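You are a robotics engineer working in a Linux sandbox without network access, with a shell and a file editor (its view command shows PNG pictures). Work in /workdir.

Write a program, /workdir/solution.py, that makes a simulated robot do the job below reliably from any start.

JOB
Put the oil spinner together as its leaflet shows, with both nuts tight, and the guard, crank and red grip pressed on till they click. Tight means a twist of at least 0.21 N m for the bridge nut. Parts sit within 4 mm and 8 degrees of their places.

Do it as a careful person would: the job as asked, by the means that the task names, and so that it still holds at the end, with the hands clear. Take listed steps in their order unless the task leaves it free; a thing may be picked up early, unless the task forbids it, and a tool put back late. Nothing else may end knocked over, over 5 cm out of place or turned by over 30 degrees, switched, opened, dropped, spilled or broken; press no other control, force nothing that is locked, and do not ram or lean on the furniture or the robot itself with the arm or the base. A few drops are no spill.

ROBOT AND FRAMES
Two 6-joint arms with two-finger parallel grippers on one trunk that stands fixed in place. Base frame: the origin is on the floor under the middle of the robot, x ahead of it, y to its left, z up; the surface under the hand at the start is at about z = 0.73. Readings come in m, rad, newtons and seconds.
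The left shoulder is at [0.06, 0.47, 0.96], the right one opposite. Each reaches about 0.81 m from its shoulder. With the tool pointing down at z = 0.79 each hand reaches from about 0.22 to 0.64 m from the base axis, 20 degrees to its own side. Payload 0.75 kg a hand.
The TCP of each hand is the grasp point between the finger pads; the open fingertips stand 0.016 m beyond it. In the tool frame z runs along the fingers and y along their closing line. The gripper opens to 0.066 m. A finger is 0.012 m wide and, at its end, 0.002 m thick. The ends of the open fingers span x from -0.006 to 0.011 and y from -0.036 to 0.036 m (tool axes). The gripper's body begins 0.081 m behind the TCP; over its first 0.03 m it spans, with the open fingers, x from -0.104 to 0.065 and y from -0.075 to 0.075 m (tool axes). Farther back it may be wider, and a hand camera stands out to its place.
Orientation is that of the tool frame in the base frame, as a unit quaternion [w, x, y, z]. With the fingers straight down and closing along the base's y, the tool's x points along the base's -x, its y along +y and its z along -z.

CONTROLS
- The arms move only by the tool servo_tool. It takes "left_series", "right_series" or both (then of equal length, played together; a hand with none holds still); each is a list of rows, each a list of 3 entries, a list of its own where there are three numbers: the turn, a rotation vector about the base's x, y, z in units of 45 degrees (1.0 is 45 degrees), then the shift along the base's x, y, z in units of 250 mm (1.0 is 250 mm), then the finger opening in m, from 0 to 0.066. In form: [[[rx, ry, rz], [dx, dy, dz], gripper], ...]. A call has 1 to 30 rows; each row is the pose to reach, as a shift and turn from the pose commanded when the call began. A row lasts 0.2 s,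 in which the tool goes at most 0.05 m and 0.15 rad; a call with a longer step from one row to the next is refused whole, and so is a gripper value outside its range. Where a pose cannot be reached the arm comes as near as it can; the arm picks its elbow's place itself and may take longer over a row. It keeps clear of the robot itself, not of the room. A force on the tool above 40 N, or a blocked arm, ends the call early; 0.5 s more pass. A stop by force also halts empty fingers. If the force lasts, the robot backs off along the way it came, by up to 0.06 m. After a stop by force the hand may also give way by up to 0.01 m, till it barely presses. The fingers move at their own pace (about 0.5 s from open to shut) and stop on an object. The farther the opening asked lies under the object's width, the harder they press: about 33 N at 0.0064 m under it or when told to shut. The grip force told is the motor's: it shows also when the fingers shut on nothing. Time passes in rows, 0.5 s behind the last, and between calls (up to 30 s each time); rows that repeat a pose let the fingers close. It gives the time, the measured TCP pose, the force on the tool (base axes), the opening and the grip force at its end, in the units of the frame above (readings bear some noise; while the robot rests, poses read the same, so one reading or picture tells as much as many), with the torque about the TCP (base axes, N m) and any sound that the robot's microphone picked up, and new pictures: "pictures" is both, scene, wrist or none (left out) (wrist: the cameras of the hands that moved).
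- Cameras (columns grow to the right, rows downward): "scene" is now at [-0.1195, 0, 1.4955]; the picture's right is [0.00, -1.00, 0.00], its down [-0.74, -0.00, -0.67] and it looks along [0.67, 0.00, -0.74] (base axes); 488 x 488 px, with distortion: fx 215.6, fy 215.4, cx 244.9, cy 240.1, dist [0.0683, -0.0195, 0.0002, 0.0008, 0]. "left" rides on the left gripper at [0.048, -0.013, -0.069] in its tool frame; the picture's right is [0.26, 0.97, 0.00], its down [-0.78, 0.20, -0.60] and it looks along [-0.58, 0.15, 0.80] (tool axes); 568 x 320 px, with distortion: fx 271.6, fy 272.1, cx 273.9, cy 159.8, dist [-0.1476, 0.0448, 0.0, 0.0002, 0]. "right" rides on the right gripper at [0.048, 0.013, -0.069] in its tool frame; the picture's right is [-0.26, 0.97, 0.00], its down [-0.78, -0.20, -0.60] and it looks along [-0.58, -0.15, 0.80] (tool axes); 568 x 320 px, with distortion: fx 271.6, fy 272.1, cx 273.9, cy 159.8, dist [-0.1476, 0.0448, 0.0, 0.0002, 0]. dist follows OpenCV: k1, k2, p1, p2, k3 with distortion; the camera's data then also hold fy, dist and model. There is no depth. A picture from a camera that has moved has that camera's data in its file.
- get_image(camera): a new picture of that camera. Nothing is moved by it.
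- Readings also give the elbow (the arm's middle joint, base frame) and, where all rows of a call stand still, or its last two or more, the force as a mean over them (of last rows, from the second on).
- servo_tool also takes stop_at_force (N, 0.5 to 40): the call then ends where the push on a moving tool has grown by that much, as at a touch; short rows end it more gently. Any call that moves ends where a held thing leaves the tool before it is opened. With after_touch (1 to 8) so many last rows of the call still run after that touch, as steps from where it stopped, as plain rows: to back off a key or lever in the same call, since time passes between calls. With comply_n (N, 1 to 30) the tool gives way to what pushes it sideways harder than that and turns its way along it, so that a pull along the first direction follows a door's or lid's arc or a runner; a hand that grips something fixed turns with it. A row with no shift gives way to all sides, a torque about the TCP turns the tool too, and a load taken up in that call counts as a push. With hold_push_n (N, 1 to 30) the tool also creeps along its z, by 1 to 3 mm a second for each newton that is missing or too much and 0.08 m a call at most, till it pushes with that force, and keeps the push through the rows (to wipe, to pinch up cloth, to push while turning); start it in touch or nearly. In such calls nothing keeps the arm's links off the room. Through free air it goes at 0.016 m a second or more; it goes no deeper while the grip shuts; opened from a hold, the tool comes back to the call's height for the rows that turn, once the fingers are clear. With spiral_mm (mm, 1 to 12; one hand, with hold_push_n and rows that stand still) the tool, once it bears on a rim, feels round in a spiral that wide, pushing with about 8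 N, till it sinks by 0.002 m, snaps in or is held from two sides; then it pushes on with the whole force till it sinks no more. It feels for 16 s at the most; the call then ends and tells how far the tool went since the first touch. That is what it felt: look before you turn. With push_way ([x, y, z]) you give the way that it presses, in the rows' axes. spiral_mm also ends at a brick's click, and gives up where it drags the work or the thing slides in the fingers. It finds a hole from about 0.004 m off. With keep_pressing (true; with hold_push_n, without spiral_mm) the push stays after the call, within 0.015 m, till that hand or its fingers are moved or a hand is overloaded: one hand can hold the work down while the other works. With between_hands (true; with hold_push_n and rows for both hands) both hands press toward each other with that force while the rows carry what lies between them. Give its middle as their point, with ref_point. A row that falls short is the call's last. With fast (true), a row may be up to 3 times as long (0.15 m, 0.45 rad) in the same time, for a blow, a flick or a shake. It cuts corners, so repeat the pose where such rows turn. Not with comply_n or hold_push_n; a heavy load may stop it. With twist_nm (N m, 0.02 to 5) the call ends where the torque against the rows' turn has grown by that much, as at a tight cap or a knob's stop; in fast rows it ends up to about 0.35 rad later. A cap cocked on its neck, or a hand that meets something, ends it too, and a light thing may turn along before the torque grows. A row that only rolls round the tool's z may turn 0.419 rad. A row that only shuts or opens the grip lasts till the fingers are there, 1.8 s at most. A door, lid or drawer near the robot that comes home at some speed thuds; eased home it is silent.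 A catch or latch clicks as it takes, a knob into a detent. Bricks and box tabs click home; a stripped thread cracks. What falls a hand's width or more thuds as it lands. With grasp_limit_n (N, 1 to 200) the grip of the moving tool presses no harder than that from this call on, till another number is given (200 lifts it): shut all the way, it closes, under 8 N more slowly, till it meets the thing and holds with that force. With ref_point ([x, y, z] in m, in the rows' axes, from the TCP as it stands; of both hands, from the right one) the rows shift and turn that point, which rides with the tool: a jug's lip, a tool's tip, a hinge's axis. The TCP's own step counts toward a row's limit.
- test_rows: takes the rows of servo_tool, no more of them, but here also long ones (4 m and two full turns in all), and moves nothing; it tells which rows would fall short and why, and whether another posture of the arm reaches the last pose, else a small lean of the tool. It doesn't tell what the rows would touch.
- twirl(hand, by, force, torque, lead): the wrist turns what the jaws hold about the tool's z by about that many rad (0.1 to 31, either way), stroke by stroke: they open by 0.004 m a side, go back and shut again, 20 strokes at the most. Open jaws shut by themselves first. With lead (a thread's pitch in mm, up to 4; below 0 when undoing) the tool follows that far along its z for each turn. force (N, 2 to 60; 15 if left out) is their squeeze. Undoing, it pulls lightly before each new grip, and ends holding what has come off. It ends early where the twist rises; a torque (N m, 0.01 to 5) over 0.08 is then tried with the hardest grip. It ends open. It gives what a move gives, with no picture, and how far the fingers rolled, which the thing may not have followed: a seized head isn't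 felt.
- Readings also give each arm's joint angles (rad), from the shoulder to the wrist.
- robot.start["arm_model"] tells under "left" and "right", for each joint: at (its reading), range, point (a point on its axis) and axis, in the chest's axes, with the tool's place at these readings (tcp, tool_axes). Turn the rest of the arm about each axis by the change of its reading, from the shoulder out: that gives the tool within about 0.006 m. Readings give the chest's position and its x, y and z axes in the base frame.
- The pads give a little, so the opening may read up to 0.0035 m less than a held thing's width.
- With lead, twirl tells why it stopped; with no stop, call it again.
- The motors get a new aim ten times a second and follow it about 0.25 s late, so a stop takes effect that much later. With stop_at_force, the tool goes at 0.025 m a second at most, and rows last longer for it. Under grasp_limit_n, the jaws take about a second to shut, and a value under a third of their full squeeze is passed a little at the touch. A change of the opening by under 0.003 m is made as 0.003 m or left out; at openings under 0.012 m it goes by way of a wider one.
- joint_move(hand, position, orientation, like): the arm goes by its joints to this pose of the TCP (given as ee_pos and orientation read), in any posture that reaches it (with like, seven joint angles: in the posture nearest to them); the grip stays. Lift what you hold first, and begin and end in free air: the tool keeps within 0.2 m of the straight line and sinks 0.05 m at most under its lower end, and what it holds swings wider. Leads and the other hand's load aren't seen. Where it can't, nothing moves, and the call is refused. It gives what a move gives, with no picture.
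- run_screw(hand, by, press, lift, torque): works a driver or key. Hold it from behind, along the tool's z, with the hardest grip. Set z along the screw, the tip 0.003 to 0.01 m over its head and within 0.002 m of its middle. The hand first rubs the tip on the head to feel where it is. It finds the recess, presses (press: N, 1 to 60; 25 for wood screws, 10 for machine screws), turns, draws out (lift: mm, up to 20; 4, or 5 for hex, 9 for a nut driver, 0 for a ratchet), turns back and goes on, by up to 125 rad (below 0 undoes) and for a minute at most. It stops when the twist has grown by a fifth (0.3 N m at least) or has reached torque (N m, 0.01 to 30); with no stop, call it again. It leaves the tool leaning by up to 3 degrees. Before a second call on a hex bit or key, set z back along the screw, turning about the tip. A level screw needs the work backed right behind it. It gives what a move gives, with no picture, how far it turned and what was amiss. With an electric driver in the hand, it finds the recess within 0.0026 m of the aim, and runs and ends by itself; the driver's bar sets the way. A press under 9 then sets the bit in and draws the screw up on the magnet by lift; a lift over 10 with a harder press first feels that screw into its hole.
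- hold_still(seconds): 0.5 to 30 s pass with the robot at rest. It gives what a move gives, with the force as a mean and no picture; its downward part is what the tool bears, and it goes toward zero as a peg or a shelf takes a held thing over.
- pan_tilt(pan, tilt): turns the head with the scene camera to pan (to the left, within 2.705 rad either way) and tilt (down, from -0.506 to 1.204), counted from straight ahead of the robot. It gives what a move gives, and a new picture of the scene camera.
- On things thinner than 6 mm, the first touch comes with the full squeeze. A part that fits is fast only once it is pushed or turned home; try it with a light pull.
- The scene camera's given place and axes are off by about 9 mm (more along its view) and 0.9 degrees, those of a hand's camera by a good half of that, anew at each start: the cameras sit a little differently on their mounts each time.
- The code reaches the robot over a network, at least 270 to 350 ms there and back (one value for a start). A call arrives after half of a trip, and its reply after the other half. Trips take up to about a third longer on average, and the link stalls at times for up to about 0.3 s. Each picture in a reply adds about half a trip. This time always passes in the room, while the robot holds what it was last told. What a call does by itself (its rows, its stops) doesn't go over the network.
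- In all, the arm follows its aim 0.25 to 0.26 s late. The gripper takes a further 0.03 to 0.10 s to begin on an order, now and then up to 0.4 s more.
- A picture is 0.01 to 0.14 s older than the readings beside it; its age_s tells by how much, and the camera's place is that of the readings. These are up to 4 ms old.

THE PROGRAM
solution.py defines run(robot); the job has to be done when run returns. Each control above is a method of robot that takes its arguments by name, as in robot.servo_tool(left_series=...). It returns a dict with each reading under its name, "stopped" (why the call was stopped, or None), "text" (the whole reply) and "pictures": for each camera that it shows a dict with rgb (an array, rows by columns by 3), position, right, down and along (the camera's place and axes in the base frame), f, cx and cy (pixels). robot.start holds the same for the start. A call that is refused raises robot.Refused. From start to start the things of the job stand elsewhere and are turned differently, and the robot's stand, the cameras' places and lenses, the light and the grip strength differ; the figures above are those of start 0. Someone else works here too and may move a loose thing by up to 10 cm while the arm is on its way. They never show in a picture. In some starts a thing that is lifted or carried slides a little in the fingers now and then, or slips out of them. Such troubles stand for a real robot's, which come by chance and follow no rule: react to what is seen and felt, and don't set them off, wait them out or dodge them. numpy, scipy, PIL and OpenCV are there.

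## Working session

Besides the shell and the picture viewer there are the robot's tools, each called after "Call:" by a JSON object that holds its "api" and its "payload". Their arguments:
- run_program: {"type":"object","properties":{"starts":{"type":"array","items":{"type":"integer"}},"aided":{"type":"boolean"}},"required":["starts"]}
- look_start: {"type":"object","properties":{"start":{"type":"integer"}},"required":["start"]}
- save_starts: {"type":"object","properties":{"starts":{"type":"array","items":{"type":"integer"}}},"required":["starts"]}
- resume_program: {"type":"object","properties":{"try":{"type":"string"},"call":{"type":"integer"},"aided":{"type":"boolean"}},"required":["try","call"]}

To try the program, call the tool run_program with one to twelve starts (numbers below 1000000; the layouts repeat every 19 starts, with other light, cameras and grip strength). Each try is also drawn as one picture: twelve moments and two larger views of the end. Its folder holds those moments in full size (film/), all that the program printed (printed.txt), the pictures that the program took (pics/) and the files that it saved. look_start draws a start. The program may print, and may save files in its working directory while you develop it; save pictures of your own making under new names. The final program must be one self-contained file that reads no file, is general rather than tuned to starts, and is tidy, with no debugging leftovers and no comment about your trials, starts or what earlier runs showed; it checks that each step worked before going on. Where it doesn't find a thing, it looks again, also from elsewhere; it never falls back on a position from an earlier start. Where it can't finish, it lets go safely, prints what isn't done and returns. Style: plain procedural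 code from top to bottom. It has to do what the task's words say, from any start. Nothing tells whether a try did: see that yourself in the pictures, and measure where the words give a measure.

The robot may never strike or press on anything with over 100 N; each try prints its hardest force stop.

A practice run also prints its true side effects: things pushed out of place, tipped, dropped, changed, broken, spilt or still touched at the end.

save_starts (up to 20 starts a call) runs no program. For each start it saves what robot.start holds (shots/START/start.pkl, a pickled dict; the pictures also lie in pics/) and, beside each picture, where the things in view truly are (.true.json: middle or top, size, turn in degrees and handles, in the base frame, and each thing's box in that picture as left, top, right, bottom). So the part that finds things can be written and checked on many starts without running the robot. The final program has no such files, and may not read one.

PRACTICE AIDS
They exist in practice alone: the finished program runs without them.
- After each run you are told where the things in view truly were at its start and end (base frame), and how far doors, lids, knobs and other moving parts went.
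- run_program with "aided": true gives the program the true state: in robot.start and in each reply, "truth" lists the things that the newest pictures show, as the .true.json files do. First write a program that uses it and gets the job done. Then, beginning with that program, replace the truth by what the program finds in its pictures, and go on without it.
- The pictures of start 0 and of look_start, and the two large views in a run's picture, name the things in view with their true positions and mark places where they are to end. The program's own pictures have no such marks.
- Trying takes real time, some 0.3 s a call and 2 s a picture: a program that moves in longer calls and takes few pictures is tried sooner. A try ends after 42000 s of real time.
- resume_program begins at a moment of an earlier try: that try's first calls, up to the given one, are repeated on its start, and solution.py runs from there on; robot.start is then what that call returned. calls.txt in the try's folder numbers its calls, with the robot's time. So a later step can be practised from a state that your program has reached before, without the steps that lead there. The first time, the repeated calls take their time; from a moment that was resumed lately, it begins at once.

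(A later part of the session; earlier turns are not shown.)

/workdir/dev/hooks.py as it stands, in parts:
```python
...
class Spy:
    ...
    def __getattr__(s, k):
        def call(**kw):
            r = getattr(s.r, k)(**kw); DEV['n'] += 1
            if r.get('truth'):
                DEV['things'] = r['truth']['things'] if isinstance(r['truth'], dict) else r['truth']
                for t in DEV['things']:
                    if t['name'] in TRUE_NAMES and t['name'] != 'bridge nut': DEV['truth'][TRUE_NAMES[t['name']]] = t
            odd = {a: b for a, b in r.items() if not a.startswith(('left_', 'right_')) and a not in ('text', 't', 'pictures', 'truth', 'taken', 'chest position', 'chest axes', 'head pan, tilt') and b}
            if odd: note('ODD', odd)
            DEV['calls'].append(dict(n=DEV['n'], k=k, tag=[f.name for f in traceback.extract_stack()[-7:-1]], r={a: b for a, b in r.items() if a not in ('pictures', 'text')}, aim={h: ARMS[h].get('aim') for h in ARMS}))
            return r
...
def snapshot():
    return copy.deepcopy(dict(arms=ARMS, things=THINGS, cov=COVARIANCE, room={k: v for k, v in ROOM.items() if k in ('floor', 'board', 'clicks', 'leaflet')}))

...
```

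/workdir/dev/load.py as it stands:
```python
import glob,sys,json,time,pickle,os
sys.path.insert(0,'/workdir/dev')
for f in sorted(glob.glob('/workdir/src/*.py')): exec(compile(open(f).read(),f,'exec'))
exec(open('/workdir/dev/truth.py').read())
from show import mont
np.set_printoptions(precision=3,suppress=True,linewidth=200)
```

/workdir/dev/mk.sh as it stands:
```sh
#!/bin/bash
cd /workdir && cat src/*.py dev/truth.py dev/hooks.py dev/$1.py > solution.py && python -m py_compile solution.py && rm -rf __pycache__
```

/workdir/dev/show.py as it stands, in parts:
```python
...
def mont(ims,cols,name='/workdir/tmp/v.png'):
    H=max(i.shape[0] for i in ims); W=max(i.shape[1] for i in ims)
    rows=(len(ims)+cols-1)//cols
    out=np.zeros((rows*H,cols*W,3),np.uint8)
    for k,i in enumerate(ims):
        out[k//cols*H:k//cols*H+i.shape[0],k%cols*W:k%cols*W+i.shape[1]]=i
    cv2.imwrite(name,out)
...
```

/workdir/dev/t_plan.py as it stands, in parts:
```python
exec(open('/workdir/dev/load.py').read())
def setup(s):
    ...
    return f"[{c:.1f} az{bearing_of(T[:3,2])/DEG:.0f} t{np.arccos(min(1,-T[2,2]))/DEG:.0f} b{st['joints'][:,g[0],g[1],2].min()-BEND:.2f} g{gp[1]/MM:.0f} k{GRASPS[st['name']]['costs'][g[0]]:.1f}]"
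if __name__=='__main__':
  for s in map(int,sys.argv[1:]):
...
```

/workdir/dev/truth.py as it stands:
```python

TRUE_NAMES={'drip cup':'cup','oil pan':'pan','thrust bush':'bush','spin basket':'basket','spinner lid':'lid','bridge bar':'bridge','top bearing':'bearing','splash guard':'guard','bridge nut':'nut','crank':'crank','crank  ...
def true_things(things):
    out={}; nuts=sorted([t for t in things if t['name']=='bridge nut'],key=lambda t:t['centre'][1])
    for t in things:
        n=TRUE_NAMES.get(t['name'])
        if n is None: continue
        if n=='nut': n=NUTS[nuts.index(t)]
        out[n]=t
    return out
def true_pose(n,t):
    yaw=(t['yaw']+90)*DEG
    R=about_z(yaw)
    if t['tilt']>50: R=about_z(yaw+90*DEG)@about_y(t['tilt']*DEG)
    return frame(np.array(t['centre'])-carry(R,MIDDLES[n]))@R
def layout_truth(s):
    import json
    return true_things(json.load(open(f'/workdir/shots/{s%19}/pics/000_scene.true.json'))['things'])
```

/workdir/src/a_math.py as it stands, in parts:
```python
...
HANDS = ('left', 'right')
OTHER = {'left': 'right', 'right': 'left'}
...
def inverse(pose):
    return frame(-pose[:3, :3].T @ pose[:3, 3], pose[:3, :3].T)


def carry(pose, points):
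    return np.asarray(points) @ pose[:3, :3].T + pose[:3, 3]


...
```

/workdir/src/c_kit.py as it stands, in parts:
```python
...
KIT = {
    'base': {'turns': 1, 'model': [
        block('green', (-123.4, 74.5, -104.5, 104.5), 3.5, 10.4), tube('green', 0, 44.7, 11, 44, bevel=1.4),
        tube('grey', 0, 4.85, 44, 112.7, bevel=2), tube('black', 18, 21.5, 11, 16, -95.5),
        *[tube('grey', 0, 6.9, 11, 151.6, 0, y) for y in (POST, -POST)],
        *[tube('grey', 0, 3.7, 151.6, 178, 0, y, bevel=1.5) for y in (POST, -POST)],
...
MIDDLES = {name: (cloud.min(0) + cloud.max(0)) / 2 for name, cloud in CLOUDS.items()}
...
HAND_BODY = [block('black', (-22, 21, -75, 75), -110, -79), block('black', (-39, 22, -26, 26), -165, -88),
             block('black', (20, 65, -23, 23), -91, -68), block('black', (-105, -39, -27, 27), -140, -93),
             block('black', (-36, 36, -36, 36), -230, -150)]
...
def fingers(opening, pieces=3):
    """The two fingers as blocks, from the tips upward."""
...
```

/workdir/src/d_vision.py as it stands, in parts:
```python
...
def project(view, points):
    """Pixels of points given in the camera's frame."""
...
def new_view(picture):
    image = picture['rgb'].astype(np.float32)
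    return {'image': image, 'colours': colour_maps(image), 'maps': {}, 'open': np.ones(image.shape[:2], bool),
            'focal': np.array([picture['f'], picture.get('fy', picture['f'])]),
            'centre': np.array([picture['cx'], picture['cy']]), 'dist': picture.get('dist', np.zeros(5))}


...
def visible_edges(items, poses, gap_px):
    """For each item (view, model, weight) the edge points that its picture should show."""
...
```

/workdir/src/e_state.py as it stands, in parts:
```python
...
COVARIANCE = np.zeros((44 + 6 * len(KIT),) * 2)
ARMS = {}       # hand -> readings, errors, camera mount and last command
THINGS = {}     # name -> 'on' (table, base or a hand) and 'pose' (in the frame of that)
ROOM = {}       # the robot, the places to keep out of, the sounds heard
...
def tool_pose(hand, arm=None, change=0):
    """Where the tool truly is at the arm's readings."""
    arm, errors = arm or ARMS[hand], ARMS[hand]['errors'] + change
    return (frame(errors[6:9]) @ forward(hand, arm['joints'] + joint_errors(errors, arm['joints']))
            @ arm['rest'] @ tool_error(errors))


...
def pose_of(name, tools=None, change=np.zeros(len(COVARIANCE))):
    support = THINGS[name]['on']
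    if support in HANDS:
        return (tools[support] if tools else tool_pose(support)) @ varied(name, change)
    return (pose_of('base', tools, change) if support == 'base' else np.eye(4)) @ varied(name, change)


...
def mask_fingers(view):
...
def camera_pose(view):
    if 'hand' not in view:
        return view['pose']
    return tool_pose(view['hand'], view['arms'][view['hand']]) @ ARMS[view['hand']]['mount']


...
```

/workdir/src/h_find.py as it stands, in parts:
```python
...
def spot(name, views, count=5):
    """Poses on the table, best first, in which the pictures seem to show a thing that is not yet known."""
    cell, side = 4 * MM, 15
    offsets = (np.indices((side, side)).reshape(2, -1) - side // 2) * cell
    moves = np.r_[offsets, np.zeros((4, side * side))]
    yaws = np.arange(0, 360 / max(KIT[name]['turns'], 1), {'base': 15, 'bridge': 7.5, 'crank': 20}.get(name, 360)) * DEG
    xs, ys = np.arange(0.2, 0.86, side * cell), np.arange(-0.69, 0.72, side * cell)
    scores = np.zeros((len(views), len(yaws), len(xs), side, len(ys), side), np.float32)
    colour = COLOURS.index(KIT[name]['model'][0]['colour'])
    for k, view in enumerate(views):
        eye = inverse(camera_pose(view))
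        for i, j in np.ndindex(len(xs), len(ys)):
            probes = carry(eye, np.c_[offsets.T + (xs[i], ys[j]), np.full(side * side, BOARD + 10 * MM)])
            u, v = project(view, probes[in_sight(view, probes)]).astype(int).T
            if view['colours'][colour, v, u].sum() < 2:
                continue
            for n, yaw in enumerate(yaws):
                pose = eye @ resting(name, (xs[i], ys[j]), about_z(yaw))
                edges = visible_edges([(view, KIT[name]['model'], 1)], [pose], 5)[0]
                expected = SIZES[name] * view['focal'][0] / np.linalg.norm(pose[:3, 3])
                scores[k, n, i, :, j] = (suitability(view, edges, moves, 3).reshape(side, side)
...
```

View /workdir/start0/pics/000_scene.png

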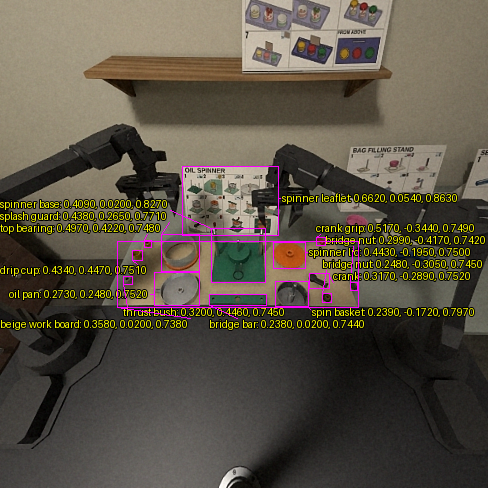

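```bash
cd /workdir && python - <<'E'
import re
p='src/h_find.py'; s=open(p).read()
s=s.replace("""    moves = np.r_[offsets, np.zeros((4, side * side))]
""","")
s=s.replace("""        eye = inverse(camera_pose(view))
        for i, j in np.ndindex""","""        eye = inverse(camera_pose(view))
        moves = np.r_[eye[:3, :2] @ offsets, np.zeros((3, side * side))]
        for i, j in np.ndindex""")
open(p,'w').write(s)
p='dev/hooks.py'; s=open(p).read()
s=s.replace("if not a.startswith(('left_', 'right_')) and a not in","if not a.startswith(('left_', 'right_')) and 'allow a turn' not in a and a not in")
s=s.replace("('floor', 'board', 'clicks', 'leaflet')","('floor', 'board', 'clicks', 'keep out')")
s=s.replace("return copy.deepcopy(dict(arms=ARMS, things=THINGS, cov=COVARIANCE, room={k: v for k, v in ROOM.items() if k in ('floor', 'board', 'clicks', 'keep out')}))","return dict(copy.deepcopy(dict(arms=ARMS, things=THINGS, cov=COVARIANCE)), room={k: copy.copy(v) for k, v in ROOM.items() if k not in ('robot', 'survey')})")
open(p,'w').write(s)
E
cat > dev/rp.py <<'E'
# replay helpers for dev.pkl
exec(open('/workdir/dev/load.py').read())
np.set_printoptions(precision=1,suppress=True,linewidth=200)
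def load_run(run):
    global D, VC
    run=str(run)
    a,_,b=run.partition('_')
    d=glob.glob(f'/workdir/runs/{int(a):03d}_start{b or "*"}')[0]
    D=pickle.load(open(d+'/dev.pkl','rb')); VC={}
    return D
def restore(s):
    import copy
    ARMS.clear(); ARMS.update(copy.deepcopy(s['arms'])); THINGS.clear(); THINGS.update(copy.deepcopy(s['things']))
    COVARIANCE[:]=s['cov']; ROOM.update(s['room'])
def get_view(i):
    if i not in VC:
        v=D['views'][i]; im=cv2.imdecode(v['png'],1)
        w=new_view(dict(rgb=im,f=v['focal'][0],fy=v['focal'][1],cx=v['centre'][0],cy=v['centre'][1],dist=v['dist']))
        w.update({k:v[k] for k in ('hand','arms','pose','id','things','n') if k in v})
        if 'hand' in w: mask_fingers(w)
        VC[i]=w
    return VC[i]
def draw(view,names=None,s=1.5,label='',crop=None,gam=0.75,lines=True):
    im=(255*(view['image'][...,::-1]/255.)**gam).astype(np.uint8)
    im=cv2.resize(im,None,fx=s,fy=s,interpolation=cv2.INTER_CUBIC if s>=1 else cv2.INTER_AREA)
    eye=inverse(camera_pose(view))
    tools={h:tool_pose(h,view['arms'][h]) for h in HANDS} if 'arms' in view else None
    ns=list(THINGS); items=[(view,KIT[n]['model'],1) for n in ns]; poses=[eye@pose_of(n,tools) for n in ns]
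    if tools:
        o=OTHER[view['hand']]; ns.append(o); items.append((view,fingers(view['arms'][o]['opening'])+HAND_BODY,1)); poses.append(eye@tools[o])
    if lines:
      for n,e in zip(ns,visible_edges(items,poses,3)):
        for p in e['pixel']:
            u,v=np.round((p+0.5)*s-0.5).astype(int); k=1 if s<2.5 else 2
            im[v:v+k,u:u+k]=(255,0,255) if names and n in names else (255,255,0)
    if crop:
        c=project(view,carry(eye@pose_of(names[0],tools),MIDDLES[names[0]]))*s
        im=cv2.getRectSubPix(im,(crop,crop),tuple(np.round(c)+0.5*(crop%2==0)))
    if 'hand' in view: im=np.ascontiguousarray(im[::-1,::-1])
    cv2.putText(im,label,(3,12),0,0.45,(0,255,255),1)
    return im
if __name__=='__main__':
    # rp.py RUN cols scale crop obs...   (obs: N after, bN before, rN raw, vN view id with the last state)
    load_run(sys.argv[1]); cols=int(sys.argv[2]); s=float(sys.argv[3]); crop=int(sys.argv[4]); ims=[]
    for a in sys.argv[5:]:
        if a[0]=='v':
            i=int(a[1:]); os_=[o for o in D['obs'] if max(o['views'])>=i] or D['obs'][-1:]
            restore(os_[0]['after']); ims.append(draw(get_view(i),os_[0]['names'],s,a,0,lines=False)); continue
        o=D['obs'][int(a.lstrip('br'))]; restore(o['before' if a[0]=='b' else 'after'])
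        for i in o['views']: ims.append(draw(get_view(i),o['names'],s,f"{a} v{i} {o['names'][0]}",crop,lines=a[0]!='r'))
    mont(ims,cols)
E
cat > dev/t_spot.py <<'E'
import sys; argv=sys.argv[1:]; __name__='x'
exec(open('/workdir/dev/rp.py').read())
for run in argv:
    load_run(run)
    T={}
    for v in D['views'][:1]: T=true_things(v['things'])
    for o in D['obs']:
        if o['f']!='spot': continue
        restore(o['before']); n=o['names'][0]; t=time.time()
        vs=[get_view(i) for i in o['views']]; t=time.time()
        r=spot(n,vs)
        print(n,f'{time.time()-t:.1f}s',np.array(T[n]['centre'][:2])*1000,*[(carry(p,MIDDLES[n])[:2]-T[n]['centre'][:2])*1000 for p in r])
E
OMP_NUM_THREADS=1 python dev/t_spot.py 13; OMP_NUM_THREADS=1 python dev/rp.py 13 3 0.9 0 v0 v7 v8 v9 v10 v17 v18 v19 v20
```

```text
Traceback (most recent call last):
  File "/workdir/dev/t_spot.py", line 12, in <module>
    print(n,f'{time.time()-t:.1f}s',np.array(T[n]['centre'][:2])*1000,*[(carry(p,MIDDLES[n])[:2]-T[n]['centre'][:2])*1000 for p in r])
                                             ~^^^
KeyError: 'base'
```

View /workdir/tmp/v.png

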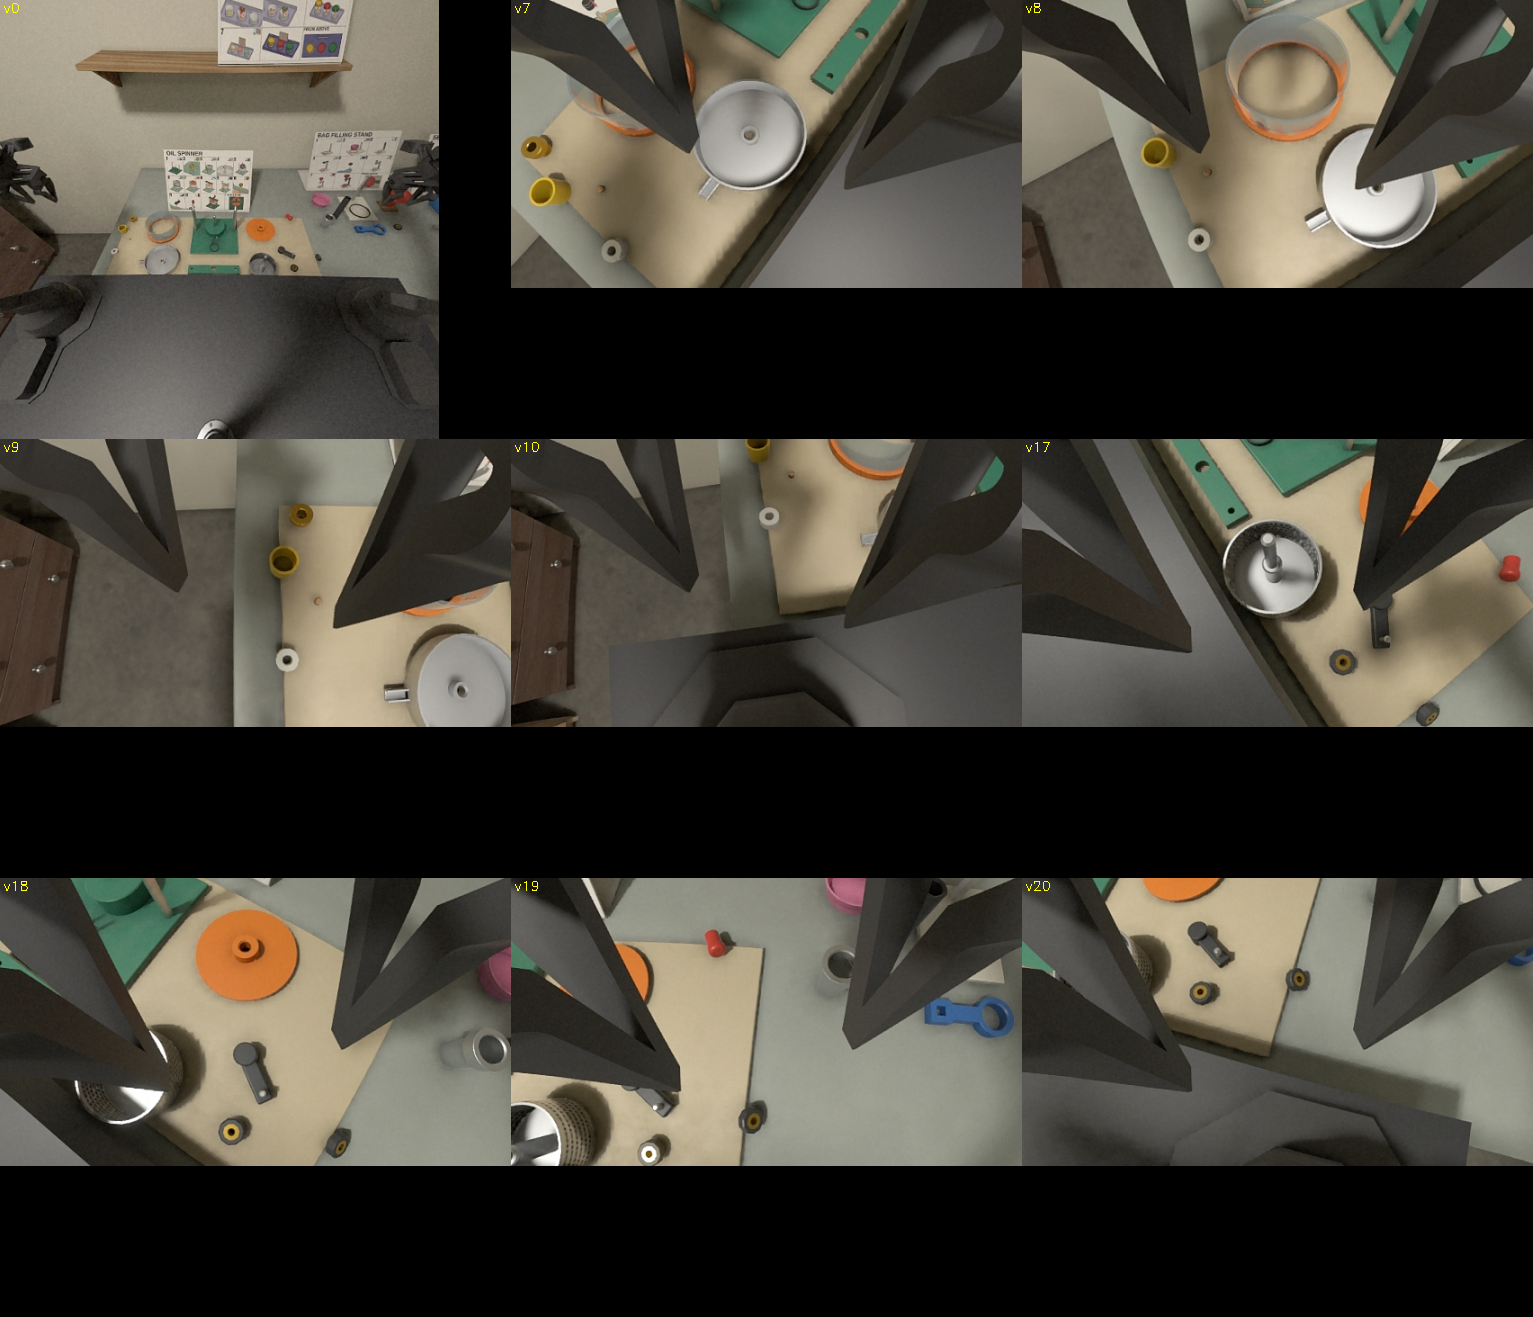

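```bash
cd /workdir && sed -i "s/for v in D\['views'\]\[:1\]: T=true_things(v\['things'\])/T=layout_truth(int(glob.glob(f'\/workdir\/runs\/{int(run.partition(\"_\")[0]):03d}_start{run.partition(\"_\")[2] or \"*\"}')[0].split('start')[1]))/" dev/t_spot.py && OMP_NUM_THREADS=1 python dev/t_spot.py 13; cat > /tmp/a.py <<'E'
exec(open('/workdir/dev/load.py').read())
np.set_printoptions(precision=0)
for s in range(19):
    th=json.load(open(f'/workdir/shots/{s}/pics/000_scene.true.json'))['things']
    T=true_things(th); sp=np.array(T['base']['centre'])+[0.0245,0,0]
    cl=[t for t in th if t['name'] not in TRUE_NAMES and 'board' not in t['name'] and 'leaflet' not in t['name'] and 'centre' in t]
    for n,t in T.items():
        d=sorted([(np.hypot(*(np.array(t['centre'])-c['centre'])[:2]),c['name'],c) for c in cl],key=lambda a:a[0])
        if d and d[0][0]<0.16: print(s,n,(np.array(t['centre'])-sp)[:2]*1000,[(int(a*1000),b,list(np.round((np.array(c['centre'])-sp)[:2]*1000).astype(int)),list(np.round(np.array(c['size'])*1000).astype(int))) for a,b,c in d[:2] if a<0.17])
E
python /tmp/a.py | sed 's/np.int64//g'
```

```text
base 4.1s [409.  20.] [31.  6.] [55. 14.] [83. 10.] [123.  22.] [-61.   6.]
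lid 2.1s [ 443. -195.] [-3. -7.] [ 5. 17.] [ 17. -23.] [ -3. 433.] [25.  1.]
basket 4.7s [ 239. -172.] [-3. -6.] [337. 270.] [197. 446.] [ 25. 414.] [ 45. 390.]
bridge 15.1s [238.  20.] [ 2. -2.] [ 2. 26.] [  2. -30.] [  2. -58.] [ 2. 82.]
guard 1.5s [438. 265.] [ 14. -27.] [ 38. -15.] [ 198. -355.] [-30.   1.] [ 262. -411.]
pan 5.3s [273. 248.] [ -5. -18.] [ 47. 202.] [ -37. -546.] [ -1. -66.] [139. -18.]
cup 0.7s [434. 447.] [14. -5.] [ 82. -25.] [-178. -761.] [ 62. -41.] [22. 19.]
bearing 0.7s [497. 422.] [11. -4.] [-249. -732.] [-45.  48.] [-201. -844.] [-25.  24.]
bush 2.8s [320. 446.] [12. -4.] [ 404. -392.] [ 4. 20.] [ 452. -924.] [ -72. -752.]
crank 34.1s [ 317. -289.] [ 3. -5.] [ 207. -249.] [ 199. -225.] [ 215. -273.] [ -33. -125.]
grip 0.8s [ 517. -344.] [-1. -6.] [ 15. -26.] [-17.  14.] [ 7. 22.] [103. 486.]
right nut 2.7s [ 299. -417.] [-51. 107.] [ 1. -5.] [ 233. -121.] [217. -97.] [337. 683.]
left nut 2.7s [ 248. -305.] [ 0. -5.] [  52. -117.] [ 284. -233.] [388. 571.] [ 268. -213.]
```

```bash
cd /workdir && cat > /tmp/a.py <<'E'
exec(open('/workdir/dev/load.py').read())
ims=[]
for s in (1,4,6,8,15,13,18,12,7):
    im=cv2.imread(f'/workdir/shots/{s}/pics/000_scene.png')
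    st=pickle.load(open(f'/workdir/shots/{s}/start.pkl','rb')); im=st['pictures']['scene']['rgb'][...,::-1]
    im=(255*(im/255.)**0.75).astype(np.uint8)
    im=cv2.resize(im[160:320,80:460],None,fx=2,fy=2,interpolation=cv2.INTER_CUBIC); cv2.putText(im,str(s),(3,14),0,0.5,(0,255,255),1); ims.append(im)
mont(ims[:8],2)
E
python /tmp/a.py
```

```text
(no output)
```

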